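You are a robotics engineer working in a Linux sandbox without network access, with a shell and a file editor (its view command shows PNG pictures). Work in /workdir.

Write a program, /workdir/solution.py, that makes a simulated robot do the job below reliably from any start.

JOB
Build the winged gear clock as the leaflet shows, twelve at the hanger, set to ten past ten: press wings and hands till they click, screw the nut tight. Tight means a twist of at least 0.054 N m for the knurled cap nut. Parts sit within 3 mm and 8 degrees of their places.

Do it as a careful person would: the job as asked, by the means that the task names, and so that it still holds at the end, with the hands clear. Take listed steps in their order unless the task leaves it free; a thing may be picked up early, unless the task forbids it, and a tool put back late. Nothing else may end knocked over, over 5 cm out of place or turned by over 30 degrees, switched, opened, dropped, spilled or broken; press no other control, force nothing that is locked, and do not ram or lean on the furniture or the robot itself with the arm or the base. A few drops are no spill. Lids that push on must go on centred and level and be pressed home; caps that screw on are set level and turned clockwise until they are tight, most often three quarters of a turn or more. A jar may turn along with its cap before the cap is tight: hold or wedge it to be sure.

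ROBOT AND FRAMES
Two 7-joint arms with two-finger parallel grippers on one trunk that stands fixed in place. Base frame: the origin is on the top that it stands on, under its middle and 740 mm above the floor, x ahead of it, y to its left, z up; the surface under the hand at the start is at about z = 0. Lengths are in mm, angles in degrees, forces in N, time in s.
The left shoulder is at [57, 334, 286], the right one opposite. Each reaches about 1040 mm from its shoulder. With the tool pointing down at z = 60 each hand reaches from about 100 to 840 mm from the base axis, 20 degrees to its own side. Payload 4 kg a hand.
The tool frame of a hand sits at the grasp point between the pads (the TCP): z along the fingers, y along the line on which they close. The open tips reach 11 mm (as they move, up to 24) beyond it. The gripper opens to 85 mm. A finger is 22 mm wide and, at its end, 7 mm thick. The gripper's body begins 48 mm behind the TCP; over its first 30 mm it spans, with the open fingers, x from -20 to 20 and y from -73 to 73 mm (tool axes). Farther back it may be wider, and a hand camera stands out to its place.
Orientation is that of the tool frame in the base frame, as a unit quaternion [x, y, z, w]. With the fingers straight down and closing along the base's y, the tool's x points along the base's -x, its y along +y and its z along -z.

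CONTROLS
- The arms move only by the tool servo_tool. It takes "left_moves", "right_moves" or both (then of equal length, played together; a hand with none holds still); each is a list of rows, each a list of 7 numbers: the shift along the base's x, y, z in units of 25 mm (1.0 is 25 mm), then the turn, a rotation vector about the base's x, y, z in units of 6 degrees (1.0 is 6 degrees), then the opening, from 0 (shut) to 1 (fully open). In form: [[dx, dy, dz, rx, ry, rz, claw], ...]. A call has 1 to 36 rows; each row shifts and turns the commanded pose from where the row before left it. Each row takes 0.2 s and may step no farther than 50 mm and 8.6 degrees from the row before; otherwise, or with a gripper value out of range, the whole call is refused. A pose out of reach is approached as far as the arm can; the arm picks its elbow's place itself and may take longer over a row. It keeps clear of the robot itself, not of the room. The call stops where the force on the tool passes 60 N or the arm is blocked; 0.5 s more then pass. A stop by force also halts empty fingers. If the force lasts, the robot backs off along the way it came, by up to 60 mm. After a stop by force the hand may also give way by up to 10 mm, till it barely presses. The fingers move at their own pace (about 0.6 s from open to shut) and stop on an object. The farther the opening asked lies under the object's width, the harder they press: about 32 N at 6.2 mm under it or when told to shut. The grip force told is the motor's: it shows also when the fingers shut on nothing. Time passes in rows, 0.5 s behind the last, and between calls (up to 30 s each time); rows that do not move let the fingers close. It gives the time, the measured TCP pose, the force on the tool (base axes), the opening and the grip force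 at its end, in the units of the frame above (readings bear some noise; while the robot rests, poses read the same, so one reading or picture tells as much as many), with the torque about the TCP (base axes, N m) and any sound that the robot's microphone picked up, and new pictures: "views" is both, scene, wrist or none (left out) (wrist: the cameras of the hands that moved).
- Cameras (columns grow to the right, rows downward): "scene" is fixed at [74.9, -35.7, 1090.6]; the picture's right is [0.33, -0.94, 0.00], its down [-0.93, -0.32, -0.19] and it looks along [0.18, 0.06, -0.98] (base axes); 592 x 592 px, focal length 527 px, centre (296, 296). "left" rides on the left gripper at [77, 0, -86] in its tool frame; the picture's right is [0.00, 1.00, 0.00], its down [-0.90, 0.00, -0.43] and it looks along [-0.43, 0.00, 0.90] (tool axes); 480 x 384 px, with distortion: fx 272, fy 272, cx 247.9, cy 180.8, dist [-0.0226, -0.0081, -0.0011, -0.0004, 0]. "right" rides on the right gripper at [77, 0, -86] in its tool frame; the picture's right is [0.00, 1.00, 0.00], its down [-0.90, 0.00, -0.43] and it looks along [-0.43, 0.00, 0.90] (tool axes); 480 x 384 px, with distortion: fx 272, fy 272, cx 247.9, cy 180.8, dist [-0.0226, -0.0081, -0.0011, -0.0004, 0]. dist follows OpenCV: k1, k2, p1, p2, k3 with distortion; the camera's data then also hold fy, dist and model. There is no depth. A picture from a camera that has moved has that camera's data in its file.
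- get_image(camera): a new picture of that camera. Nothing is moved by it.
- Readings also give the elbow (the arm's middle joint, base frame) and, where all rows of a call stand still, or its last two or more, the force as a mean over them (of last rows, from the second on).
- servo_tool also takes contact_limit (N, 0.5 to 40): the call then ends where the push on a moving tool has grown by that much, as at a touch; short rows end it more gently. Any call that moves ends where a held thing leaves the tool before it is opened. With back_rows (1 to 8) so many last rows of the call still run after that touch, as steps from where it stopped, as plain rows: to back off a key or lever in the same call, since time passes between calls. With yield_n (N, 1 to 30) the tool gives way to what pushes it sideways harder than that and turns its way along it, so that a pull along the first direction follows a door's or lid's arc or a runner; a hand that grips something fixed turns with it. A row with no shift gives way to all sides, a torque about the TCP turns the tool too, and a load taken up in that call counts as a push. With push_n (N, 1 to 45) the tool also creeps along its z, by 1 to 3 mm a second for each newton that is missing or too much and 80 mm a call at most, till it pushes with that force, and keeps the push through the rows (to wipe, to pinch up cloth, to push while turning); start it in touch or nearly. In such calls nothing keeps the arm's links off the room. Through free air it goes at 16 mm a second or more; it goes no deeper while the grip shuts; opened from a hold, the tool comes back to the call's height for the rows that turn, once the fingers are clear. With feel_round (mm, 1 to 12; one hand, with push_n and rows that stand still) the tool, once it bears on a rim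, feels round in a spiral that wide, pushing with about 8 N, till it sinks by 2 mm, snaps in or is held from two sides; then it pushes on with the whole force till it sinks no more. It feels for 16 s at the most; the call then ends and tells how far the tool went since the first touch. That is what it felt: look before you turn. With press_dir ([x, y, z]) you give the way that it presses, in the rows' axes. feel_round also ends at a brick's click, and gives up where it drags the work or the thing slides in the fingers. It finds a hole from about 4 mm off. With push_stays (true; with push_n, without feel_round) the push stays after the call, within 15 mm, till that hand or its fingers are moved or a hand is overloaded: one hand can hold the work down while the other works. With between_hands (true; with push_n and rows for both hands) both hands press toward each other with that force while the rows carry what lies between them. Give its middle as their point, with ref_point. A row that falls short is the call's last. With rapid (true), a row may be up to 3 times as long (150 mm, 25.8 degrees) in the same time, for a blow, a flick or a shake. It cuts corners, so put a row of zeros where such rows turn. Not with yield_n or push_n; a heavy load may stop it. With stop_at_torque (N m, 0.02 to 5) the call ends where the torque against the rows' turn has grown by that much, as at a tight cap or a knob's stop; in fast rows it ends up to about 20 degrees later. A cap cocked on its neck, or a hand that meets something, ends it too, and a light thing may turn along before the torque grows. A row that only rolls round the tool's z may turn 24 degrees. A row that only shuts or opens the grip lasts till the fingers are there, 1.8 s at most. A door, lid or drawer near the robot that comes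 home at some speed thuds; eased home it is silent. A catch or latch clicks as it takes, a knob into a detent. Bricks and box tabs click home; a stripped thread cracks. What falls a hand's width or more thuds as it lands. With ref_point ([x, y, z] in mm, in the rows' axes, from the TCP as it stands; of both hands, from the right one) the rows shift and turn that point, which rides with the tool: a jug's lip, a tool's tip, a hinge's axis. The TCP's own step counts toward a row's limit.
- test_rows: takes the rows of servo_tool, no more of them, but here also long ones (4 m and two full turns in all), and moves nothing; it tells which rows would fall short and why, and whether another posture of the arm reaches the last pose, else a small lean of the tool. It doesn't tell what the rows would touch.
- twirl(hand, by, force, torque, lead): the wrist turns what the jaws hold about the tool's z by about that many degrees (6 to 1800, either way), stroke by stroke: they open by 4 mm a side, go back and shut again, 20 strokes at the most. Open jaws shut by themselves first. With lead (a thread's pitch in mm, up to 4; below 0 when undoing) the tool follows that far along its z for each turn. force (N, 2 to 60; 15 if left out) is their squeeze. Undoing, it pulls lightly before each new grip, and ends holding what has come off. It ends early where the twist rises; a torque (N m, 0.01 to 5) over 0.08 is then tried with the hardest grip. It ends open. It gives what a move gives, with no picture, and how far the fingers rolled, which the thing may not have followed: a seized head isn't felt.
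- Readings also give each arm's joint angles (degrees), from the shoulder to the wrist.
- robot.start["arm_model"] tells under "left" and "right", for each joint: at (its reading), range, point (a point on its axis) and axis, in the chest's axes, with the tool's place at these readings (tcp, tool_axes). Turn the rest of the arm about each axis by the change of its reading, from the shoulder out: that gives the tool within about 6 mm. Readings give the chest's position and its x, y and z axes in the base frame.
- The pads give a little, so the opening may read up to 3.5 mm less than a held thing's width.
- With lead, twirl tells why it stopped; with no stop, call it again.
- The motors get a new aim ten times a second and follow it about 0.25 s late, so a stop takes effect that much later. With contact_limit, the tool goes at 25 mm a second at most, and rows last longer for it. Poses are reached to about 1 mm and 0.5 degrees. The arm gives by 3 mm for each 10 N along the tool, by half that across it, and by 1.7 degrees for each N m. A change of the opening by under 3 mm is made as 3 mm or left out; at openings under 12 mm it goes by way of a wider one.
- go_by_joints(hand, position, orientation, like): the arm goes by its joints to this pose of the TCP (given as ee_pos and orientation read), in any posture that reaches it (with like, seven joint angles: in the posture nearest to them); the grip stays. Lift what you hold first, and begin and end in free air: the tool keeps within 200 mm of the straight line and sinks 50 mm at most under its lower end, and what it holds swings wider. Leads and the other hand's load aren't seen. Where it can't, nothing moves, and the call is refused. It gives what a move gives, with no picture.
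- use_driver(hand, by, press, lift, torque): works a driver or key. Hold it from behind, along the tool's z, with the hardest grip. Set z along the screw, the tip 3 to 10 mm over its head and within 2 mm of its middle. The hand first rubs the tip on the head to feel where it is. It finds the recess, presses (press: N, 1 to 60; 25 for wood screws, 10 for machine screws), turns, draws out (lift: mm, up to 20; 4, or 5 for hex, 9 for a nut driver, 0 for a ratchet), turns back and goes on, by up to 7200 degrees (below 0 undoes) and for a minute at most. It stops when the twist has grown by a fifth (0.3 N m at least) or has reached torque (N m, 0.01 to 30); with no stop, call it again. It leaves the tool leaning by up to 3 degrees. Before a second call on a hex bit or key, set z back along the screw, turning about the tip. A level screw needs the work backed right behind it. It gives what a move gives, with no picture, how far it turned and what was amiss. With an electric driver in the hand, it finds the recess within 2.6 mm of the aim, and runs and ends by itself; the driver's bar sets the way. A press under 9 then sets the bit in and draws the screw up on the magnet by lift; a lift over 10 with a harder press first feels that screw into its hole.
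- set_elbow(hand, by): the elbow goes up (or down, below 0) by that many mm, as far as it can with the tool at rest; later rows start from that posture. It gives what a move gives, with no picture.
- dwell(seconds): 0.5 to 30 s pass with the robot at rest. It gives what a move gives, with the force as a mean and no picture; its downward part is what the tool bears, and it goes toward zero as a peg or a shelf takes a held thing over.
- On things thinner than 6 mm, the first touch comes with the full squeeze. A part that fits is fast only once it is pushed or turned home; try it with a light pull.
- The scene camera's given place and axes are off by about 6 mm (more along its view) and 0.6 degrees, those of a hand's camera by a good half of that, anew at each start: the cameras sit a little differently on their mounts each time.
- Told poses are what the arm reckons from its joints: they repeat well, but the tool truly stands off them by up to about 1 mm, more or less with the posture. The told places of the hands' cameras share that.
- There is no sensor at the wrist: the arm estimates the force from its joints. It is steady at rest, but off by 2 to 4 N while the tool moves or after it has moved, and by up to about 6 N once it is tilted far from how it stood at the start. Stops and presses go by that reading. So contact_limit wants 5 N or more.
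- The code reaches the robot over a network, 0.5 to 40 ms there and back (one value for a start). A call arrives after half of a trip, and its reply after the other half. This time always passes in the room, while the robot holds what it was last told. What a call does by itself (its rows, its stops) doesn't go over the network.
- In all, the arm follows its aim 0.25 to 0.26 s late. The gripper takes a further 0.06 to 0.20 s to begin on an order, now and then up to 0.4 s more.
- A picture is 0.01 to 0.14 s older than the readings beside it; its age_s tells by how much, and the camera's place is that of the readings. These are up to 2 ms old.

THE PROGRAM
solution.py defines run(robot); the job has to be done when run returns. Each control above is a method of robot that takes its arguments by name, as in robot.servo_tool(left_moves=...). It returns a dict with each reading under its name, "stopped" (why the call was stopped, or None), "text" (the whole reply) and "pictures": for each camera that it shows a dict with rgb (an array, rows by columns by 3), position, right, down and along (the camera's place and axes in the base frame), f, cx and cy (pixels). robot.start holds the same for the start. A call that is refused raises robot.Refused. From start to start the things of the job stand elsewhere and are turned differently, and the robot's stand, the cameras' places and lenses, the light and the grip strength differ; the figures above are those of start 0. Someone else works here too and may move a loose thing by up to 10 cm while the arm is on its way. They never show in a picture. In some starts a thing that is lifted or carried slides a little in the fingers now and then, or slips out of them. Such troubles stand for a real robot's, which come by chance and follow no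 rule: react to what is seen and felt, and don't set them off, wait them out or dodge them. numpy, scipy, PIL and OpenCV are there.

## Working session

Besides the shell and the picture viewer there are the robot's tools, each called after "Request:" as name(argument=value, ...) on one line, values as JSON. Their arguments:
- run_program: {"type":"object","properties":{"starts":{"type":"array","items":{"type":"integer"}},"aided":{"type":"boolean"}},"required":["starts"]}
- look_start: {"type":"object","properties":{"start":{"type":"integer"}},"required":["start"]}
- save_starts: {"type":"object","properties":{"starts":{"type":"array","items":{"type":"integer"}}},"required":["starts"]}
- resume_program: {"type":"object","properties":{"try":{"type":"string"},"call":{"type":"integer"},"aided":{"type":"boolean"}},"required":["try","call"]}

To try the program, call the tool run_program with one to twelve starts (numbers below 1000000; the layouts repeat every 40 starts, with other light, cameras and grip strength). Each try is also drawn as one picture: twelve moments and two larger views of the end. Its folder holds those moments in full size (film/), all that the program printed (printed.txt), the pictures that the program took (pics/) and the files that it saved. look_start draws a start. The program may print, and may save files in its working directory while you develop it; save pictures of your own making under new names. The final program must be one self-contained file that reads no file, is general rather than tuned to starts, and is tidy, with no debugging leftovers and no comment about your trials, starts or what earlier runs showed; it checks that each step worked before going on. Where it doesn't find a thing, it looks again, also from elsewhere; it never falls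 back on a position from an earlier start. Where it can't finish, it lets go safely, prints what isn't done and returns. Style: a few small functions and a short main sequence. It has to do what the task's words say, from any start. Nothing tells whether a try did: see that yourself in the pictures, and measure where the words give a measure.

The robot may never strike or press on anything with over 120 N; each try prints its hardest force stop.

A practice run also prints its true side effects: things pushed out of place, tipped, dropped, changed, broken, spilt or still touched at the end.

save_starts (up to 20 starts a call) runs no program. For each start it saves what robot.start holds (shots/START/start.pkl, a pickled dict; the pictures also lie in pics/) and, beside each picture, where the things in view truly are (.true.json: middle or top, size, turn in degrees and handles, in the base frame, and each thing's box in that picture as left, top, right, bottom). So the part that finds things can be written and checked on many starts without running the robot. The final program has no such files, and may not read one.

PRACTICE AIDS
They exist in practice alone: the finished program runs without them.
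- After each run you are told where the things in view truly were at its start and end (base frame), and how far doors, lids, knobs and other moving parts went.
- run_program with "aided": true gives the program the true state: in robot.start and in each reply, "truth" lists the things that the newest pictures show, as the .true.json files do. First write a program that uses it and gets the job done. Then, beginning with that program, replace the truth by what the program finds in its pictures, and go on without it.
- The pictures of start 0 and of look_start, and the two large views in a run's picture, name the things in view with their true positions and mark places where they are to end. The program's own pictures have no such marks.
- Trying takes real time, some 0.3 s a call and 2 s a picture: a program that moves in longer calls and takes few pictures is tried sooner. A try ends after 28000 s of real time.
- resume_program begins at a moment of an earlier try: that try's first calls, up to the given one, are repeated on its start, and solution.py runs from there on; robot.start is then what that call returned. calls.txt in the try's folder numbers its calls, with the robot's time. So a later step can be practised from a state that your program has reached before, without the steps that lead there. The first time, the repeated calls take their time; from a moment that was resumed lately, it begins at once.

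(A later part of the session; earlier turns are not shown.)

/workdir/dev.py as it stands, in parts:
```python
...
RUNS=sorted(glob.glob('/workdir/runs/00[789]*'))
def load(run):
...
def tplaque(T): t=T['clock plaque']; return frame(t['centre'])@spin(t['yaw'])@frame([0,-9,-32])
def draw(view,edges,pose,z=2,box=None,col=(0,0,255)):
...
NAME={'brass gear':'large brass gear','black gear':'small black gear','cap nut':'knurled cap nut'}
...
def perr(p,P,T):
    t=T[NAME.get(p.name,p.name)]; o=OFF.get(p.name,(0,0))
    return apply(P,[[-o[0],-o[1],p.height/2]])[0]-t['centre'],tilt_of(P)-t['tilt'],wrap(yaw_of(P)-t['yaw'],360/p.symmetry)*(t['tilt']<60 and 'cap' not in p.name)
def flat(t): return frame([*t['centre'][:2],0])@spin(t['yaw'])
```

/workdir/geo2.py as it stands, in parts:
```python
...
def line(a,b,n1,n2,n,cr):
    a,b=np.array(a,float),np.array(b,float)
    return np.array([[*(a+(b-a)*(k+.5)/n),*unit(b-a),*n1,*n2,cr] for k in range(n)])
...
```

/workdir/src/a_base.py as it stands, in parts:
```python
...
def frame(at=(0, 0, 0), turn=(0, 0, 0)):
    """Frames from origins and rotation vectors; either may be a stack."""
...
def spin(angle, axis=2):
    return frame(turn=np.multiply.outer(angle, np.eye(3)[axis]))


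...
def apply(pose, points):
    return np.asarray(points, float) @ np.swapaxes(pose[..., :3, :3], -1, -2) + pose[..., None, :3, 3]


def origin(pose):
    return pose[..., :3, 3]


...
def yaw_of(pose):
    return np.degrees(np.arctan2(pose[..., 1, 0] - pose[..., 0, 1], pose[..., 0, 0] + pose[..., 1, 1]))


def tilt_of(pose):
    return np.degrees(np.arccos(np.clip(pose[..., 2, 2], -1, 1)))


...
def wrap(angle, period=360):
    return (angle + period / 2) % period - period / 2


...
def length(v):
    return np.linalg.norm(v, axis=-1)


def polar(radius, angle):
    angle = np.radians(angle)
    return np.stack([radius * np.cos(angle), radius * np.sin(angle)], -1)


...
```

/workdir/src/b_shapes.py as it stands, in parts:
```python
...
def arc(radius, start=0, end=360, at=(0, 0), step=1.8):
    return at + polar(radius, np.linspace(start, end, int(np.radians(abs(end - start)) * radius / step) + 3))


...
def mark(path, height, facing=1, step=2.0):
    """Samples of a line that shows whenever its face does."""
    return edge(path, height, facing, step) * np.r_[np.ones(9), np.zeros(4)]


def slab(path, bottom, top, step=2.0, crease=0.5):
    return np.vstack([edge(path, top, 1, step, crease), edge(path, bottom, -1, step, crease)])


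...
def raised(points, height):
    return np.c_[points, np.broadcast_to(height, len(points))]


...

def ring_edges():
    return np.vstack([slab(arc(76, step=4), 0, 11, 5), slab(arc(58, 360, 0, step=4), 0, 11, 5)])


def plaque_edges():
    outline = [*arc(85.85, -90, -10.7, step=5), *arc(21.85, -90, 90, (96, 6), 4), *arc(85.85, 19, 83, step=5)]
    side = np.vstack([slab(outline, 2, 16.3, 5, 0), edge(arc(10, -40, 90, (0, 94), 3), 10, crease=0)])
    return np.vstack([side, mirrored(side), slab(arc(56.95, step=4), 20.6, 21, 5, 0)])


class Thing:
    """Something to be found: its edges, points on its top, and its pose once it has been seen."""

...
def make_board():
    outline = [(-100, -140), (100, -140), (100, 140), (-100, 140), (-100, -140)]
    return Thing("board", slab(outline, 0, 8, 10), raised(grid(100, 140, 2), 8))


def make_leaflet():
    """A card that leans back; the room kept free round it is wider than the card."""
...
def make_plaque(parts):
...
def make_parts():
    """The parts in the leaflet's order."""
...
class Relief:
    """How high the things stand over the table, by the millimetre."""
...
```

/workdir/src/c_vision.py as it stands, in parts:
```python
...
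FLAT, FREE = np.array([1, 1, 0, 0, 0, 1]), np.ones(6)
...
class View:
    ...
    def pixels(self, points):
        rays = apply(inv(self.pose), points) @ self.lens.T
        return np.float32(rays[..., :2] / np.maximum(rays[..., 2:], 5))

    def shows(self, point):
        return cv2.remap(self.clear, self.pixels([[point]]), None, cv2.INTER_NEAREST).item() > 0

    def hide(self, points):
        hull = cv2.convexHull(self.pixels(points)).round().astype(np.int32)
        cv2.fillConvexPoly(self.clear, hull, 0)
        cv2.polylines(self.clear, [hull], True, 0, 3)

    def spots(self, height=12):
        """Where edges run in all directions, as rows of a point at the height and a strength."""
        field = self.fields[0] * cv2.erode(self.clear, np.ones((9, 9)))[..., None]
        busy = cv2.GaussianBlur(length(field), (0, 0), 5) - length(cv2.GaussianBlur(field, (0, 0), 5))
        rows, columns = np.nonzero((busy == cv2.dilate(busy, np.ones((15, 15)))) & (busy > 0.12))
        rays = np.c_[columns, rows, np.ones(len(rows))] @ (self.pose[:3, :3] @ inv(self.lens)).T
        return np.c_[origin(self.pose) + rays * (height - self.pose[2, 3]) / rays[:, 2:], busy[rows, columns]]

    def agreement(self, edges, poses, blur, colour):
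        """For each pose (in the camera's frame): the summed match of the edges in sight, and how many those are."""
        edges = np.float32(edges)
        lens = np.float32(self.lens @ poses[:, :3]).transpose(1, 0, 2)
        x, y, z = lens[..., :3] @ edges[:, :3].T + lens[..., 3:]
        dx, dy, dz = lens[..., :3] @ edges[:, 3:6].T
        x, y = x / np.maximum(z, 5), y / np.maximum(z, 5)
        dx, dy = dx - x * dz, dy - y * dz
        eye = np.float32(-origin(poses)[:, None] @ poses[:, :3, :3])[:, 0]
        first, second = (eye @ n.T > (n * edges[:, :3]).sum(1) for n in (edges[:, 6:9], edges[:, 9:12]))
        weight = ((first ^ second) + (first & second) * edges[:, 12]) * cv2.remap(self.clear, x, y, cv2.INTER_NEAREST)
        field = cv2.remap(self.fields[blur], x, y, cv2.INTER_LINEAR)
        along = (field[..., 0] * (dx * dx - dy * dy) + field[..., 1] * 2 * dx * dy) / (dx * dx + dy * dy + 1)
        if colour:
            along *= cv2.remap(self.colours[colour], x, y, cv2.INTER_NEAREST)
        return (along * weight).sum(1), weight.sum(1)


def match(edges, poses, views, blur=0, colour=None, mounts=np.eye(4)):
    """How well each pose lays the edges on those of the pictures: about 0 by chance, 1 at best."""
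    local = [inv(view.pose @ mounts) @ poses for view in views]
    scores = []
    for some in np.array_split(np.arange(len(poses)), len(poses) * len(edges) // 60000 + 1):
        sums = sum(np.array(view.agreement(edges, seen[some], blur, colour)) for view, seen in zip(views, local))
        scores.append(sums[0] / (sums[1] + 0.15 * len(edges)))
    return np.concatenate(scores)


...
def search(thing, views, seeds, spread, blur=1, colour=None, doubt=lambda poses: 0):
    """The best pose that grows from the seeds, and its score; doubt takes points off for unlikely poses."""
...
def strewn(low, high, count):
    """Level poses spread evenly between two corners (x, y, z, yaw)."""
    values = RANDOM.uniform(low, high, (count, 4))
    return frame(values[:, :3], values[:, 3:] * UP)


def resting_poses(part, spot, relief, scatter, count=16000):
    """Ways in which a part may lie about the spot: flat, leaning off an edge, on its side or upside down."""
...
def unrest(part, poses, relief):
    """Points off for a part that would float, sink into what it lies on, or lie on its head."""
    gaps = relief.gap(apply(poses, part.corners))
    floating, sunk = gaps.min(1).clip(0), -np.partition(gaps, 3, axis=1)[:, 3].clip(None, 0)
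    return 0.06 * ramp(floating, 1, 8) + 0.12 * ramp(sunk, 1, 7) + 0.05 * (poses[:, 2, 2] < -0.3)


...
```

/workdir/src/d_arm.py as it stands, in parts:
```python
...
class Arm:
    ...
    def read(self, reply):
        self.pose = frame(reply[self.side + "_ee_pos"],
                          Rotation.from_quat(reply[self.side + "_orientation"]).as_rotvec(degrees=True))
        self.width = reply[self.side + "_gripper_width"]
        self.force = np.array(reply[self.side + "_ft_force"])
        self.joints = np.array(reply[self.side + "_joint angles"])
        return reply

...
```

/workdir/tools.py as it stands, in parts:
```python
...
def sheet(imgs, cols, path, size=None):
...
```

```bash
cd /workdir; cat > t10.py <<'E'
from dev import *
allp=make_parts(); parts=[p for p in allp if p.colour]; B=make_board(); PL=make_plaque(allp); LF=make_leaflet(); RING=allp[3]
def feats(p,P,V):
    pts=apply(P,raised(polar(p.width/2-1.5,np.arange(0,360,20)),p.height))
    sh=np.mean([cv2.remap(v.colours[p.colour],v.pixels([pts]),None,cv2.INTER_NEAREST).mean() for v in V])
    way=np.degrees(np.arctan2(p.edges[:,4],p.edges[:,3]))%180//60
    ev=min(match(p.edges[way==k],P[None],V,0,p.colour)[0] for k in range(3))
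    hub=length(p.points[:,:2])<p.width/2+.5
    return sh,ev,match(p.edges[hub],P[None],V,0,p.colour)[0],match(p.edges[~hub],P[None],V,0,p.colour)[0] if (~hub).any() else 1
R=[]
for run in RUNS[int(sys.argv[1])::2]:
    log,arms=load(run); T=log[-1]['T']
    relief=Relief([apply(flat(T[b]),B.top) for b in ('gear board','ring board')])
    done=[]
    for p in parts:
        n=NAME.get(p.name,p.name); L=[l for l in log if l['name']==n]
        if len(L)<2: continue
        T=L[-1]['T']; V=[l['view'] for l in L]; c=np.array(T[n]['centre'])
        PL.pose=tplaque(T); LF.pose=flat(T['clock leaflet']); RING.pose=frame(T['numeral ring']['centre'])@frame((0,0,-5.5))
        for v in V:
            v.hide(apply(PL.pose,PL.points)); v.hide(apply(LF.pose,LF.points))
            for a in range(0,360,30): v.hide(apply(RING.pose,[(*polar(r,a+d),z) for r in (57,77) for d in (0,15,30) for z in (0,11)]))
        def f(q,at):
            dbt=lambda P:unrest(q,P,relief)
            P,s=search(q,V,resting_poses(q,at,relief,RANDOM.uniform(2,14,(24000,1)),24000),FREE*1.5,1,q.colour,dbt)
            P2,s2=search(q,V,resting_poses(q,apply(P,[q.middle])[0],relief,3),FREE*1.5,1,q.colour,dbt)
            if s2>s: P,s=P2,s2
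            return P,(s,*feats(q,P,V))
        S=np.vstack([v.spots() for v in V]); S=S[np.argsort(-S[:,3])]
        near=S[length(S[:,:2]-c[:2])<p.size+3]
        P,s=f(p,near[0,:3]); e=perr(p,P,T)
        if length(e[0])>3: print(run,p.name,'miss',e,s,near[0]-np.r_[c,0])
        R.append((p.name,'true',run[-2:],c[:2],s))
        for q in parts:
            if q is not p and q.colour==p.colour: R.append((q.name,'rival '+p.name,run[-2:],c[:2],f(q,near[0,:3])[1],s))
        C=[(np.array(T[NAME.get(q.name,q.name)]['centre']),q.size) for q in parts if NAME.get(q.name,q.name) in T]
        for k in S:
            if k[3]<.2 or length(k[:2]-c[:2])>110 or any(length(k[:2]-a[:2])<r+12 for a,r in C) or any(length(k[:2]-d)<20 for d in done) or not all(v.shows(k[:3]) for v in V): continue
            done.append(k[:2])
            for q in parts:
                if q.colour in('grey','dark'): R.append((q.name,'false',run[-2:],k[:2],f(q,k[:3])[1]))
pickle.dump(R,open('R%s.pkl'%sys.argv[1],'wb'))
E
cat > t10b.py <<'E'
from dev import *
R=pickle.load(open('R0.pkl','rb'))+pickle.load(open('R1.pkl','rb'))
for p in make_parts():
    if not p.colour: continue
    t=np.array([r[4] for r in R if r[0]==p.name and r[1]=='true']); print(p.name,'true min',t.min(0),'mean',t.mean(0))
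    for r in sorted([r for r in R if r[0]==p.name and r[1]=='false'],key=lambda r:-r[4][0]-r[4][2])[:2]: print('     false',r[2],r[3].round(),np.array(r[4]))
    for r in sorted([r for r in R if r[0]==p.name and r[1][0]=='r'],key=lambda r:-r[4][0]+r[5][0])[:2]: print('     ',r[1],r[2],np.array(r[4]),'vs',np.array(r[5]))
E
time (OMP_NUM_THREADS=1 python t10.py 0 > o0.txt &  OMP_NUM_THREADS=1 python t10.py 1 > o1.txt; wait); cat o0.txt o1.txt; python t10b.py
```

```text
/workdir/runs/009_start13 right wing miss (array([ 1.27, -0.55,  2.68]), np.float64(6.979666601948602), np.float64(-1.9275330572771452)) (np.float64(0.3396934025135206), np.float32(1.0), np.float32(0.29480308), np.float32(0.43630773), np.float32(0.31938583)) [-5.66 -1.33 -2.    0.45]
/workdir/runs/009_start22 right wing miss (array([-1.32,  1.64, -2.39]), np.float64(1.9010205360429981), np.float64(-1.5445536338168893)) (np.float64(0.4182305843153654), np.float32(1.0), np.float32(0.3972601), np.float32(0.46169317), np.float32(0.40939173)) [11.78  1.29 -2.    0.49]
steel gear true min [0.31 1.   0.28 0.31 0.31] mean [0.37 1.   0.35 0.4  0.36]
     false 37 [ 528. -208.] [0.43 0.5  0.4  0.45 0.44]
     false 18 [ 191. -139.] [0.39 0.58 0.34 0.26 0.43]
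      rival right wing 13 [0.32 1.   0.3  0.1  0.38] vs [0.34 1.   0.29 0.44 0.32]
      rival left wing 26 [0.27 0.93 0.24 0.09 0.32] vs [0.3  1.   0.24 0.23 0.31]
copper gear true min [0.37 1.   0.35 0.36 0.37] mean [0.46 1.   0.44 0.43 0.47]
brass gear true min [0.48 1.   0.46 0.42 0.49] mean [0.51 1.   0.49 0.45 0.52]
      rival cap nut 18 [0.06 0.11 0.05 0.01 0.07] vs [0.42 1.   0.34 0.42 1.  ]
      rival cap nut 37 [0.08 0.98 0.02 0.29 0.03] vs [0.45 1.   0.44 0.45 1.  ]
left wing true min [0.3  1.   0.23 0.23 0.31] mean [0.36 1.   0.3  0.31 0.37]
     false t0 [446. 516.] [0.39 1.   0.36 0.29 0.41]
     false 18 [ 191. -139.] [ 0.38  0.62  0.34 -0.01  0.45]
      rival right wing t5 [0.2  0.97 0.15 0.28 0.24] vs [0.31 1.   0.25 0.38 0.3 ]
      rival right wing 17 [0.18 1.   0.09 0.09 0.27] vs [0.31 1.   0.24 0.28 0.31]
right wing true min [0.29 1.   0.24 0.28 0.28] mean [0.36 1.   0.31 0.36 0.36]
     false 22 [444.  21.] [0.42 1.   0.4  0.46 0.41]
     false 37 [353. 235.] [0.38 1.   0.37 0.31 0.4 ]
      rival steel gear 26 [0.39 1.   0.24 0.02 0.55] vs [0.37 1.   0.36 0.36 0.37]
      rival steel gear t2 [0.35 0.94 0.32 0.08 0.46] vs [0.38 1.   0.37 0.44 0.36]
black gear true min [0.38 1.   0.32 0.4  0.3 ] mean [0.41 1.   0.38 0.46 0.37]
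     false 37 [ 528. -208.] [0.46 0.5  0.39 0.38 0.49]
     false 22 [523. 140.] [0.27 0.5  0.21 0.12 0.36]
      rival hour hand 37 [0.1  0.89 0.09 0.16 0.05] vs [0.3  0.85 0.15 0.26 0.35]
      rival hour hand t0 [0.18 1.   0.14 0.3  0.08] vs [0.47 1.   0.38 0.45 0.5 ]
verdigris gear true min [0.41 1.   0.38 0.37 0.41] mean [0.44 1.   0.42 0.41 0.45]
hour hand true min [0.3  0.85 0.15 0.26 0.35] mean [0.5  0.99 0.44 0.5  0.5 ]
     false t2 [ 211. -368.] [0.52 1.   0.43 0.51 0.52]
     false 37 [ 528. -208.] [0.53 0.5  0.34 0.45 0.62]
      rival minute hand t0 [0.52 0.65 0.32 0.44 0.63] vs [0.54 0.97 0.37 0.44 0.63]
      rival minute hand 38 [0.4  0.   0.28 0.37 0.44] vs [0.54 1.   0.48 0.49 0.59]
minute hand true min [0.54 0.9  0.37 0.44 0.57] mean [0.56 0.99 0.47 0.51 0.61]
     false 22 [ 476. -455.] [0.55 1.   0.49 0.52 0.58]
     false 37 [ 528. -208.] [0.55 0.5  0.3  0.46 0.61]
      rival hour hand 37 [0.25 0.03 0.16 0.24 0.25] vs [0.3  0.85 0.15 0.26 0.35]
      rival hour hand 22 [0.39 1.   0.36 0.46 0.33] vs [0.5  1.   0.36 0.43 0.62]
cap nut true min [0.42 1.   0.34 0.42 1.  ] mean [0.53 1.   0.45 0.53 1.  ]
      rival brass gear t0 [0.3  1.   0.15 0.3  1.  ] vs [0.51 1.   0.5  0.42 0.53]
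      rival brass gear 38 [0.29 1.   0.15 0.29 1.  ] vs [0.52 1.   0.5  0.45 0.53]
real	3m52.334s
user	7m21.563s
sys	0m2.508s
```

```bash
cd /workdir; cat > t11.py <<'E'
from dev import *
allp=make_parts(); parts=[p for p in allp if p.colour]; B=make_board()
ims=[]
for run,k,names in (('runs/009_start37',(528,-208,12),('steel gear','black gear','hour hand')),('runs/009_start18',(191,-139,12),('steel gear','left wing'))):
    log,arms=load(run); T=log[-1]['T']; k=np.array(k,float)
    relief=Relief([apply(flat(T[b]),B.top) for b in ('gear board','ring board')])
    for p in parts:
        n=NAME.get(p.name,p.name); L=[l for l in log if l['name']==n]; V=[l['view'] for l in L]
        if length(np.array(T[n]['centre'])[:2]-k[:2])<110 and all(v.shows(k) for v in V): break
    for q in parts:
        if q.name in names:
            P,s=search(q,V,resting_poses(q,k,relief,RANDOM.uniform(2,14,(24000,1)),24000),FREE*1.5,1,q.colour,lambda P:unrest(q,P,relief)); print(q.name,s,origin(P),tilt_of(P))
            ims+=[draw(v,q.edges,P,3,60) for v in V]
sheet(ims,6,'v/a.png')
E
python t11.py
```

```text
steel gear 0.04702631011605263 [ 491.29 -210.36   12.73] 27.16651325732612
black gear 0.2316255122423172 [ 544.41 -175.07    6.91] 34.774983479180186
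hour hand 0.4206239581108093 [ 481.   -222.06   13.14] 95.42339304193672
steel gear 0.2359306365251541 [ 186.4  -149.53    7.63] 49.51154344357343
left wing 0.27909472584724426 [ 196.95 -125.72   14.03] 49.249703909841166
```

View /workdir/v/a.png

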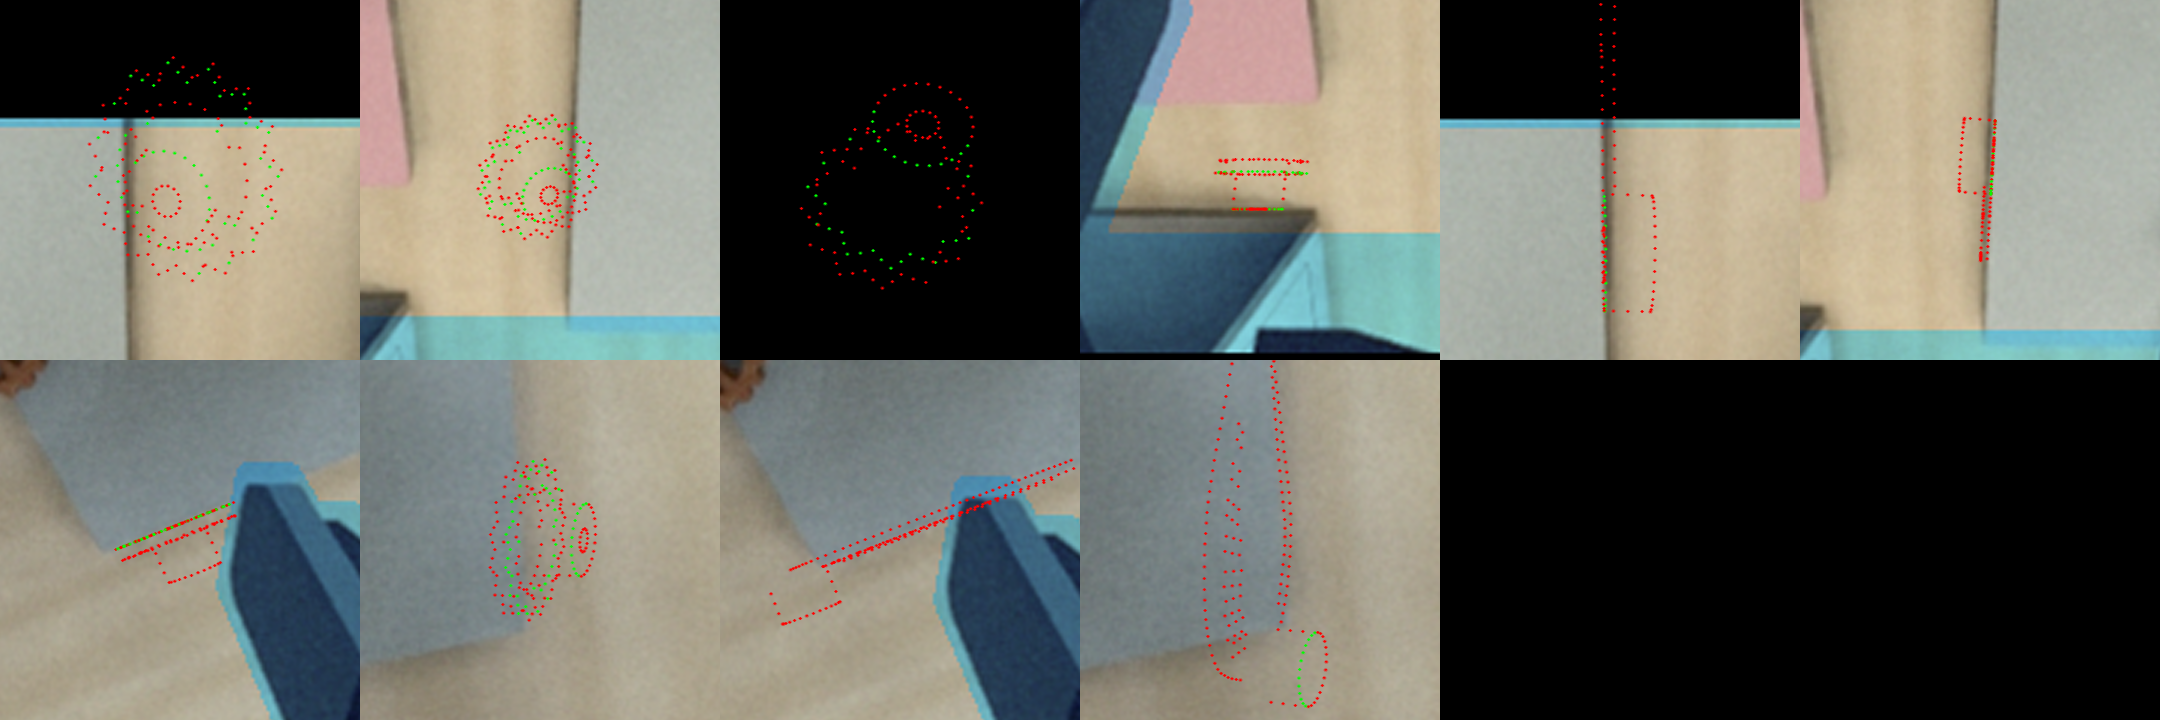

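```bash
cd /workdir; python - <<'E'
s=open('src/c_vision.py').read()
old=s[s.index("        along = (field[..., 0]"):s.index("def match(")]
new='''        cosine, sine = np.stack([dx * dx - dy * dy, 2 * dx * dy]) / (dx * dx + dy * dy + 1)
        along = (field[..., 0] * cosine + field[..., 1] * sine) * weight
        if colour:
            along *= cv2.remap(self.colours[colour], x, y, cv2.INTER_NEAREST)
        one_way = np.hypot((along * cosine).sum(1), (along * sine).sum(1))
        return along.sum(1) - 0.6 * one_way, weight.sum(1)


'''
s=s.replace(old,new)
s=s.replace('''"""For each pose (in the camera's frame): the summed match of the edges in sight, and how many those are."""''','''"""For each pose (in the camera's frame): the summed match of the edges in sight, and how many those are.
        Edges that all run one way count less, since any straight line would match them."""''')
open('src/c_vision.py','w').write(s)
s=open('t10.py').read()
s=s.replace("if q.colour in('grey','dark'): R.append((q.name,'false',run[-2:],k[:2],f(q,k[:3])[1]))","""if q.colour in('grey','dark'):
                    P,s=f(q,k[:3])
                    if length(perr(q,P,T)[0])>10: R.append((q.name,'false',run[-2:],k[:2],s))""")
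open('t10.py','w').write(s)
E
time (OMP_NUM_THREADS=1 python t10.py 0 > o0.txt &  OMP_NUM_THREADS=1 python t10.py 1 > o1.txt; wait); cat o0.txt o1.txt | sed 's/np.float..//g'; python t10b.py; python t7.py
```

```text
/workdir/runs/009_start22 right wing miss (array([-1.35,  1.58, -2.38]), (1.9324615114427435), (-1.64134364548363)) ((0.3436446175107935), (1.0), (0.18294902), (0.39376807), (0.30875337)) [11.78  1.29 -2.    0.49]
steel gear true min [0.3  1.   0.14 0.3  0.28] mean [0.36 1.   0.17 0.39 0.34]
     false 37 [ 528. -208.] [0.17 0.5  0.16 0.17 0.17]
     false 18 [ 191. -139.] [0.16 0.53 0.15 0.12 0.17]
      rival left wing 26 [0.11 0.92 0.1  0.08 0.11] vs [0.22 1.   0.12 0.24 0.21]
      rival right wing t5 [0.12 1.   0.04 0.3  0.04] vs [0.24 1.   0.13 0.34 0.21]
copper gear true min [0.31 1.   0.18 0.35 0.3 ] mean [0.43 1.   0.23 0.41 0.43]
brass gear true min [0.46 1.   0.25 0.41 0.46] mean [0.49 1.   0.27 0.43 0.5 ]
      rival cap nut 18 [ 0.05  0.21  0.02 -0.01  0.06] vs [0.36 1.   0.18 0.36 1.  ]
      rival cap nut 37 [0.05 0.64 0.02 0.04 0.04] vs [0.37 1.   0.19 0.37 1.  ]
left wing true min [0.22 1.   0.11 0.24 0.21] mean [0.29 1.   0.14 0.31 0.28]
     false 17 [ 211. -446.] [0.18 0.87 0.11 0.02 0.2 ]
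     false t5 [ 213. -422.] [0.17 0.62 0.11 0.05 0.19]
      rival right wing 17 [0.14 0.6  0.05 0.03 0.15] vs [0.26 1.   0.11 0.24 0.26]
      rival right wing 26 [ 0.12  1.    0.04 -0.02  0.14] vs [0.24 1.   0.13 0.29 0.22]
right wing true min [0.24 1.   0.11 0.24 0.21] mean [0.3  1.   0.14 0.31 0.28]
     false t5 [ 213. -422.] [0.16 0.31 0.13 0.01 0.19]
     false t2 [ 174. -365.] [ 0.15  0.52  0.13 -0.02  0.19]
      rival left wing 26 [0.13 0.96 0.07 0.02 0.16] vs [0.22 1.   0.12 0.24 0.21]
      rival left wing t7 [0.15 1.   0.11 0.33 0.15] vs [0.27 1.   0.14 0.36 0.24]
black gear true min [0.33 1.   0.16 0.38 0.23] mean [0.37 1.   0.18 0.44 0.32]
     false t2 [ 211. -368.] [0.16 1.   0.07 0.3  0.05]
     false 22 [ 253. -436.] [0.15 0.58 0.05 0.12 0.13]
      rival hour hand 37 [0.08 0.9  0.03 0.13 0.02] vs [0.15 0.86 0.12 0.16 0.14]
      rival minute hand t5 [0.22 1.   0.09 0.47 0.03] vs [0.36 1.   0.24 0.49 0.23]
verdigris gear true min [0.4  1.   0.2  0.35 0.39] mean [0.42 1.   0.22 0.39 0.43]
hour hand true min [0.15 0.86 0.12 0.16 0.14] mean [0.38 0.99 0.23 0.46 0.25]
     false 26 [ 231. -446.] [ 0.33  1.    0.08  0.55 -0.02]
     false t2 [ 174. -365.] [ 0.3   1.    0.09  0.5  -0.04]
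      rival minute hand t0 [0.24 0.9  0.19 0.22 0.27] vs [0.25 0.97 0.17 0.24 0.25]
      rival minute hand 22 [0.23 0.94 0.13 0.24 0.13] vs [0.36 1.   0.24 0.5  0.24]
minute hand true min [0.25 0.91 0.17 0.24 0.23] mean [0.36 0.99 0.24 0.47 0.25]
     false t0 [ 203. -138.] [0.2  1.   0.12 0.3  0.1 ]
     false t2 [ 441. -383.] [0.25 1.   0.05 0.51 0.01]
      rival hour hand 37 [0.13 0.99 0.1  0.17 0.09] vs [0.15 0.86 0.12 0.16 0.14]
      rival hour hand 22 [0.2  1.   0.15 0.27 0.13] vs [0.27 1.   0.21 0.28 0.26]
cap nut true min [0.36 1.   0.18 0.36 1.  ] mean [0.49 1.   0.27 0.49 1.  ]
      rival brass gear 37 [0.23 1.   0.08 0.23 1.  ] vs [0.47 1.   0.25 0.43 0.48]
      rival brass gear 18 [0.22 0.98 0.07 0.23 1.  ] vs [0.48 1.   0.26 0.48 0.48]
_start7 plq 0.49  0.9  -0.2 | ring 0.39 [-0.5 -1.5 -2.1] | brd 0.45  0.6  -0.3 | brd 0.51  1.6   0.6 | leaf 0.23  3.6  -0.5 10.9
_start0 plq 0.62  0.8  -0.5 | ring 0.42 [ 0.4 -1.  -0.3] | brd 0.55  0.9  -0.1 | brd 0.44  0.2   0.4 | leaf 0.35  0.6  -0.3 10.8
start17 plq 0.58  0.3   0.4 | ring 0.47 [-0.7 -1.4  1.4] | brd 0.49  1.0  -0.1 | brd 0.43  0.5   0.1 | leaf 0.25  1.4   0.3 10.9
_start2 plq 0.64  1.8   0.1 | ring 0.37 [ 1.2  2.4 -0.5] | brd 0.49  1.4  -0.0 | brd 0.43  1.2   0.4 | leaf 0.22  4.6   0.4 10.7
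_start5 plq 0.55  0.9  -0.0 | ring 0.41 [-0.4  1.4 -1. ] | brd 0.52  0.8   0.0 | brd 0.37  1.2  -0.4 | leaf 0.26 427.3   3.1 10.5
start13 plq 0.59  0.9  -0.6 | ring 0.44 [-1.3  0.2  1.5] | brd 0.49  2.2  -0.3 | brd 0.41  1.0   0.4 | leaf 0.28 209.5   0.5 10.7
start18 plq 0.60  0.9  -0.0 | ring 0.46 [ 0.1 -1.3  0.3] | brd 0.49  1.9   0.2 | brd 0.45  1.6   0.0 | leaf 0.27 207.5  -0.2 10.6
start22 plq 0.60  1.6   0.3 | ring 0.42 [-1.8 -0.   0.2] | brd 0.49  2.8   0.3 | brd 0.43  2.1   0.2 | leaf 0.22  1.4   0.5 11.1
start26 plq 0.54  0.8   0.4 | ring 0.42 [-1.4 -2.7 -2. ] | brd 0.52  1.1  -0.3 | brd 0.45  1.3   0.2 | leaf 0.20  0.8  -0.2 11.1
start37 plq 0.53  1.6   0.1 | ring 0.42 [ 1.  -1.4  2.2] | brd 0.52  1.5  -0.1 | brd 0.48  0.5   0.1 | leaf 0.24  1.8   0.6 10.9
start38 plq 0.57  0.6   0.0 | ring 0.39 [-2.1  0.8 -2.1] | brd 0.48  0.4  -0.1 | brd 0.45  1.2  -0.1 | leaf 0.28  2.6   0.1 10.9
real	4m21.497s
user	8m14.302s
sys	0m2.747s
```

```bash
cd /workdir; python - <<'E'
s=open('src/c_vision.py').read()
old=s[s.index("        if colour:\n            along *="):s.index("def match(")]
new='''        if colour:
            along *= cv2.remap(self.colours[colour], x, y, cv2.INTER_NEAREST)
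        one_way = np.hypot((along * cosine).sum(1), (along * sine).sum(1)) if colour else 0
        return along.sum(1) - 0.5 * one_way, weight.sum(1)


'''
s=s.replace(old,new)
s=s.replace("Edges that all run one way count less, since any straight line would match them.","In a search by colour, edges that all run one way count less: any straight line would match them.")
open('src/c_vision.py','w').write(s)
E
cat > t12.py <<'E'
from dev import *
RING=make_parts()[3]
acc=[]
for run in RUNS:
    log,arms=load(run); L=[l for l in log if l['name']=='numeral ring']; V=[l['view'] for l in L]; t=L[-1]['T']['numeral ring']
    c=np.array(t['centre'])
    P,s=search(RING,V,strewn((*(c-9),0),(*(c+[9,9,0]),0),3000),FREE*3,1)
    P=P@spin(t['yaw']-yaw_of(P))
    A,Rr=np.meshgrid(np.arange(105,-255,-.1),np.arange(78,56,-.118))
    pts=apply(P,raised(polar(Rr.ravel(),A.ravel()),11)).reshape(*A.shape,3)
    for v in V:
        uv=v.pixels(pts); acc.append((cv2.remap(v.rgb,uv,None,cv2.INTER_CUBIC).mean(2),cv2.remap(v.clear,uv,None,cv2.INTER_NEAREST)))
ref=acc[2][0]; out=0;W=0
for im,w in acc:
    g=lambda a:a-cv2.GaussianBlur(a,(0,0),20)
    sh=max(range(-12,13),key=lambda k:(np.roll(g(im)*w,k,1)*g(ref)).sum())
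    out=out+np.roll(im/np.median(im)*w,sh,1); W=W+np.roll(w,sh,1)
im=np.uint8(np.clip(out/W*200,0,255)); im=cv2.cvtColor(im,cv2.COLOR_GRAY2BGR)
for k in range(0,3600,50): cv2.line(im,(k,0),(k,22 if k%300==150 else 10),(0,0,255))
sheet([im[:,:1200],im[:,1200:2400],im[:,2400:]],1,'v/a.png')
E
python t12.py
```

```text
(no output)
```

View /workdir/v/a.png

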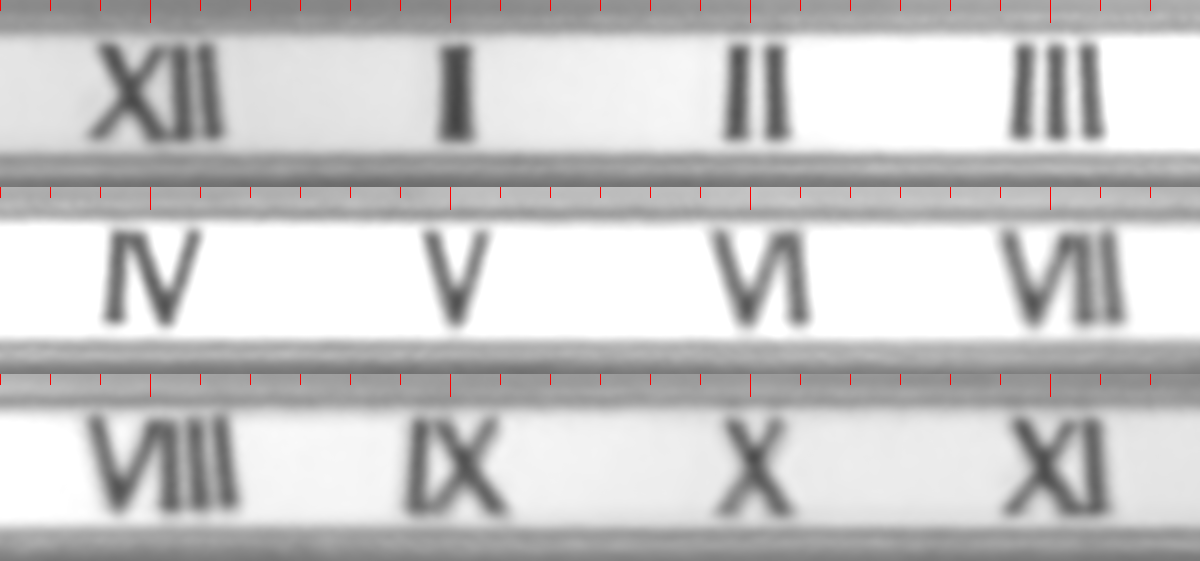

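```bash
cd /workdir; python - <<'E'
s=open('src/b_shapes.py').read()
old=s[s.index("def ring_edges"):s.index("def plaque_edges")]
new='''def ring_edges():
    strokes = {"I": [(0, 0)], "V": [(0, -3.6), (0, 3.6)], "X": [(-3.5, 3.5), (3.5, -3.5)]}
    rows = [slab(arc(76, step=4), 0, 11, 5), slab(arc(58, 360, 0, step=4), 0, 11, 5)]
    for hour, numeral in enumerate("XII I II III IV V VI VII VIII IX X XI".split()):
        widths = np.array([3.5 if letter == "I" else 8 for letter in numeral])
        for letter, middle in zip(numeral, np.cumsum(widths) - widths / 2 - widths.sum() / 2):
            for (foot, head), side in itertools.product(strokes[letter], (middle - 0.9, middle + 0.9)):
                rows.append(mark(apply(spin(-30 * hour), [(side + foot, 62, 0), (side + head, 73, 0)])[:, :2], 11, step=3.5))
    return np.vstack(rows)


'''
open('src/b_shapes.py','w').write(s.replace(old,new))
E
cat > t12.py <<'E'
from dev import *
RING=make_parts()[3]; print(len(RING.edges))
for run in RUNS:
    log,arms=load(run); o=run[-2:]
    for name in ('survey','numeral ring'):
        L=[l for l in log if l['name']==name]; V=[l['view'] for l in L]; T=L[-1]['T']; t0=time.time()
        if name=='survey':
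            for v in V: v.hide(apply(tplaque(T),make_plaque([]).points))
            P,s=search(RING,V,strewn((100,-700,0,0),(520,700,10,360),30000),FLAT*3+1,2)
        else: P,s=search(RING,V,strewn((*(origin(P)-[6,6,2]),0),(*(origin(P)+[6,6,2]),360),6000),FREE*3,2)
        o+=' | %.2f'%s
        P,s=search(RING,V,P@spin(np.arange(0,360,1.)),FREE*1.5,1)
        e=perr(RING,P,T); sc=match(RING.edges,P@spin(np.arange(30,360,30.)),V)
        o+=' %.2f (%.2f) %s %.1f %.1f t%.1f'%(s,sc.max(),e[0].round(1),e[1],e[2],time.time()-t0)
    print(o)
E
python t12.py
```

```text
654
t7 | 0.30 0.31 (0.30) [-0.8 -1.  -2.7] 0.8 30.7 t6.8 | 0.41 0.40 (0.37) [ 1.7  0.7 -0.6] 1.0 -0.5 t0.9
t0 | 0.36 0.36 (0.35) [ 0.4  0.2 -1.2] 0.7 29.4 t6.5 | 0.44 0.44 (0.39) [0.1 0.4 0.6] 0.5 -1.0 t0.9
17 | 0.39 0.39 (0.38) [-1.1 -1.4  0.6] 0.4 29.4 t5.9 | 0.48 0.48 (0.43) [ 0.3 -0.4  0.7] 0.7 0.8 t0.8
t2 | 0.32 0.33 (0.32) [1.5 1.9 0.5] 0.6 -88.2 t5.3 | 0.41 0.41 (0.37) [-0.  -0.2  0.3] -0.2 -1.0 t0.8
t5 | 0.35 0.35 (0.34) [-0.9  1.1 -1.4] 0.6 -0.6 t5.1 | 0.48 0.48 (0.43) [-0.2  0.  -0.1] 0.2 -0.4 t0.8
13 | 0.36 0.37 (0.36) [-1.5  1.   0.2] 0.9 -0.3 t5.5 | 0.46 0.46 (0.41) [-1.2  0.5  0.7] 0.5 -1.1 t0.8
18 | 0.38 0.38 (0.37) [ 0.  -0.9 -0.3] 0.4 29.3 t5.6 | 0.44 0.44 (0.41) [-0.3 -0.1  0.5] 0.3 -0.2 t0.9
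22 | 0.36 0.36 (0.35) [-1.8  0.4  0.2] 0.2 29.4 t5.9 | 0.47 0.47 (0.41) [-0.4  1.1  0.8] 0.5 -0.9 t0.9
26 | 0.35 0.35 (0.34) [-0.1 -1.8  0.2] 0.5 -0.4 t5.7 | 0.43 0.43 (0.39) [-0.  -0.5  0.6] 0.1 -0.1 t0.9
37 | 0.36 0.36 (0.35) [ 0.2 -0.9  0.6] 0.5 29.6 t6.0 | 0.45 0.45 (0.39) [ 0.4 -0.2  0.1] 0.9 0.2 t0.8
38 | 0.35 0.35 (0.35) [-1.1  0.8 -0.7] 1.1 29.7 t5.9 | 0.43 0.43 (0.39) [-0.8  0.5  0.6] 0.5 -0.9 t0.9
```

```bash
cd /workdir; cat >> src/c_vision.py <<'E'


def read_numerals(ring, pose, views):
    """The ring's pose, turned so that the model's strokes lie on the darkest print."""
    turned, ink, seen = pose @ spin(np.arange(0, 360, 0.5)), 0, 1
    for view in views:
        pixels = view.pixels(apply(turned, ring.points[np.abs(length(ring.points[:, :2]) - 67) < 7]))
        light = np.log(view.rgb.mean(2, dtype=np.float32) + 4)
        ink += cv2.remap(cv2.morphologyEx(light, cv2.MORPH_BLACKHAT, np.ones((9, 9))) * view.clear, pixels, None, 1).sum(1)
        seen += cv2.remap(view.clear, pixels, None, 1).sum(1)
    read_numerals.dbg = ink / seen
    return turned[np.argmax(ink / seen)]
E
sed -i 's/(middle - 0.9, middle + 0.9)/(middle - 0.7, middle + 0.7)/' src/b_shapes.py
cat > t12.py <<'E'
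from dev import *
RING=make_parts()[3]; print(len(RING.edges))
for run in RUNS:
    log,arms=load(run); o=run[-2:]
    for name in ('survey','numeral ring'):
        L=[l for l in log if l['name']==name]; V=[l['view'] for l in L]; T=L[-1]['T']; t0=time.time()
        if name=='survey':
            for v in V: v.hide(apply(tplaque(T),make_plaque([]).points))
            P,s=search(RING,V,strewn((100,-700,0,0),(520,700,10,360),15000),FLAT*3+1,2)
        else: P,s=search(RING,V,strewn((*(origin(P)-[6,6,2]),0),(*(origin(P)+[6,6,2]),360),3000),FREE*3,2)
        o+=' | %.2f'%s
        P=read_numerals(RING,P,V); d=read_numerals.dbg; k=d.argmax(); m=d[abs(wrap(np.arange(720)-k,720))>20].max()/d.max()
        P,s=search(RING,V,P[None],FREE*1,0)
        e=perr(RING,P,T)
        o+=' %.2f (%.2f) %s %.1f %.1f t%.1f'%(s,m,e[0].round(1),e[1],e[2],time.time()-t0)
    print(o)
E
python t12.py
```

```text
654
t7 | 0.31 0.31 (0.86) [-0.9 -1.  -3.5] 1.5 -0.6 t3.5 | 0.40 0.40 (0.79) [1.8 0.7 0.7] 0.4 -0.4 t0.5
t0 | 0.35 0.36 (0.84) [ 0.7 -0.3 -0.8] 0.7 -1.4 t3.5 | 0.43 0.43 (0.79) [0.2 0.4 0.7] 0.5 -1.1 t0.5
17 | 0.39 0.39 (0.83) [-1.3 -1.1  0.5] 0.3 1.6 t3.3 | 0.48 0.48 (0.78) [-0.1 -0.4  0.4] 0.1 -0.0 t0.5
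t2 | 0.33 0.33 (0.89) [ 1.3  2.  -0. ] 0.5 -2.0 t3.2 | 0.41 0.41 (0.78) [ 0.1 -0.1  0.6] -0.6 -1.2 t0.5
t5 | 0.35 0.35 (0.89) [-0.7  1.  -1.1] 0.6 -0.0 t3.1 | 0.48 0.47 (0.78) [-0.2  0.   0. ] 0.2 -0.5 t0.5
13 | 0.37 0.37 (0.85) [-1.2  0.9  0.6] 0.3 -1.4 t3.2 | 0.45 0.45 (0.78) [-1.3  0.5  0.7] 0.5 -1.2 t0.5
18 | 0.38 0.38 (0.82) [-0.3 -0.1 -0.4] 0.2 1.3 t3.2 | 0.44 0.44 (0.80) [-0.2 -0.2  0.6] 0.3 -0.3 t0.5
22 | 0.36 0.36 (0.88) [-1.8  0.4  0.1] 0.3 -1.3 t3.2 | 0.46 0.46 (0.80) [-0.4  1.1  0.9] 0.6 -0.8 t0.5
26 | 0.35 0.35 (0.82) [-0.4 -2.  -0.4] 0.7 -1.0 t3.2 | 0.43 0.43 (0.81) [ 0.  -0.5  0.7] 0.1 -0.3 t0.5
37 | 0.36 0.36 (0.85) [ 0.3 -1.3  0.6] 0.3 -0.1 t3.3 | 0.45 0.45 (0.79) [ 0.4 -0.4  0.7] 0.1 -0.2 t0.5
38 | 0.35 0.35 (0.83) [-1.2  0.7 -1.1] 1.8 0.1 t3.2 | 0.43 0.43 (0.77) [-0.7  0.5  0.8] 0.3 -1.0 t0.5
```

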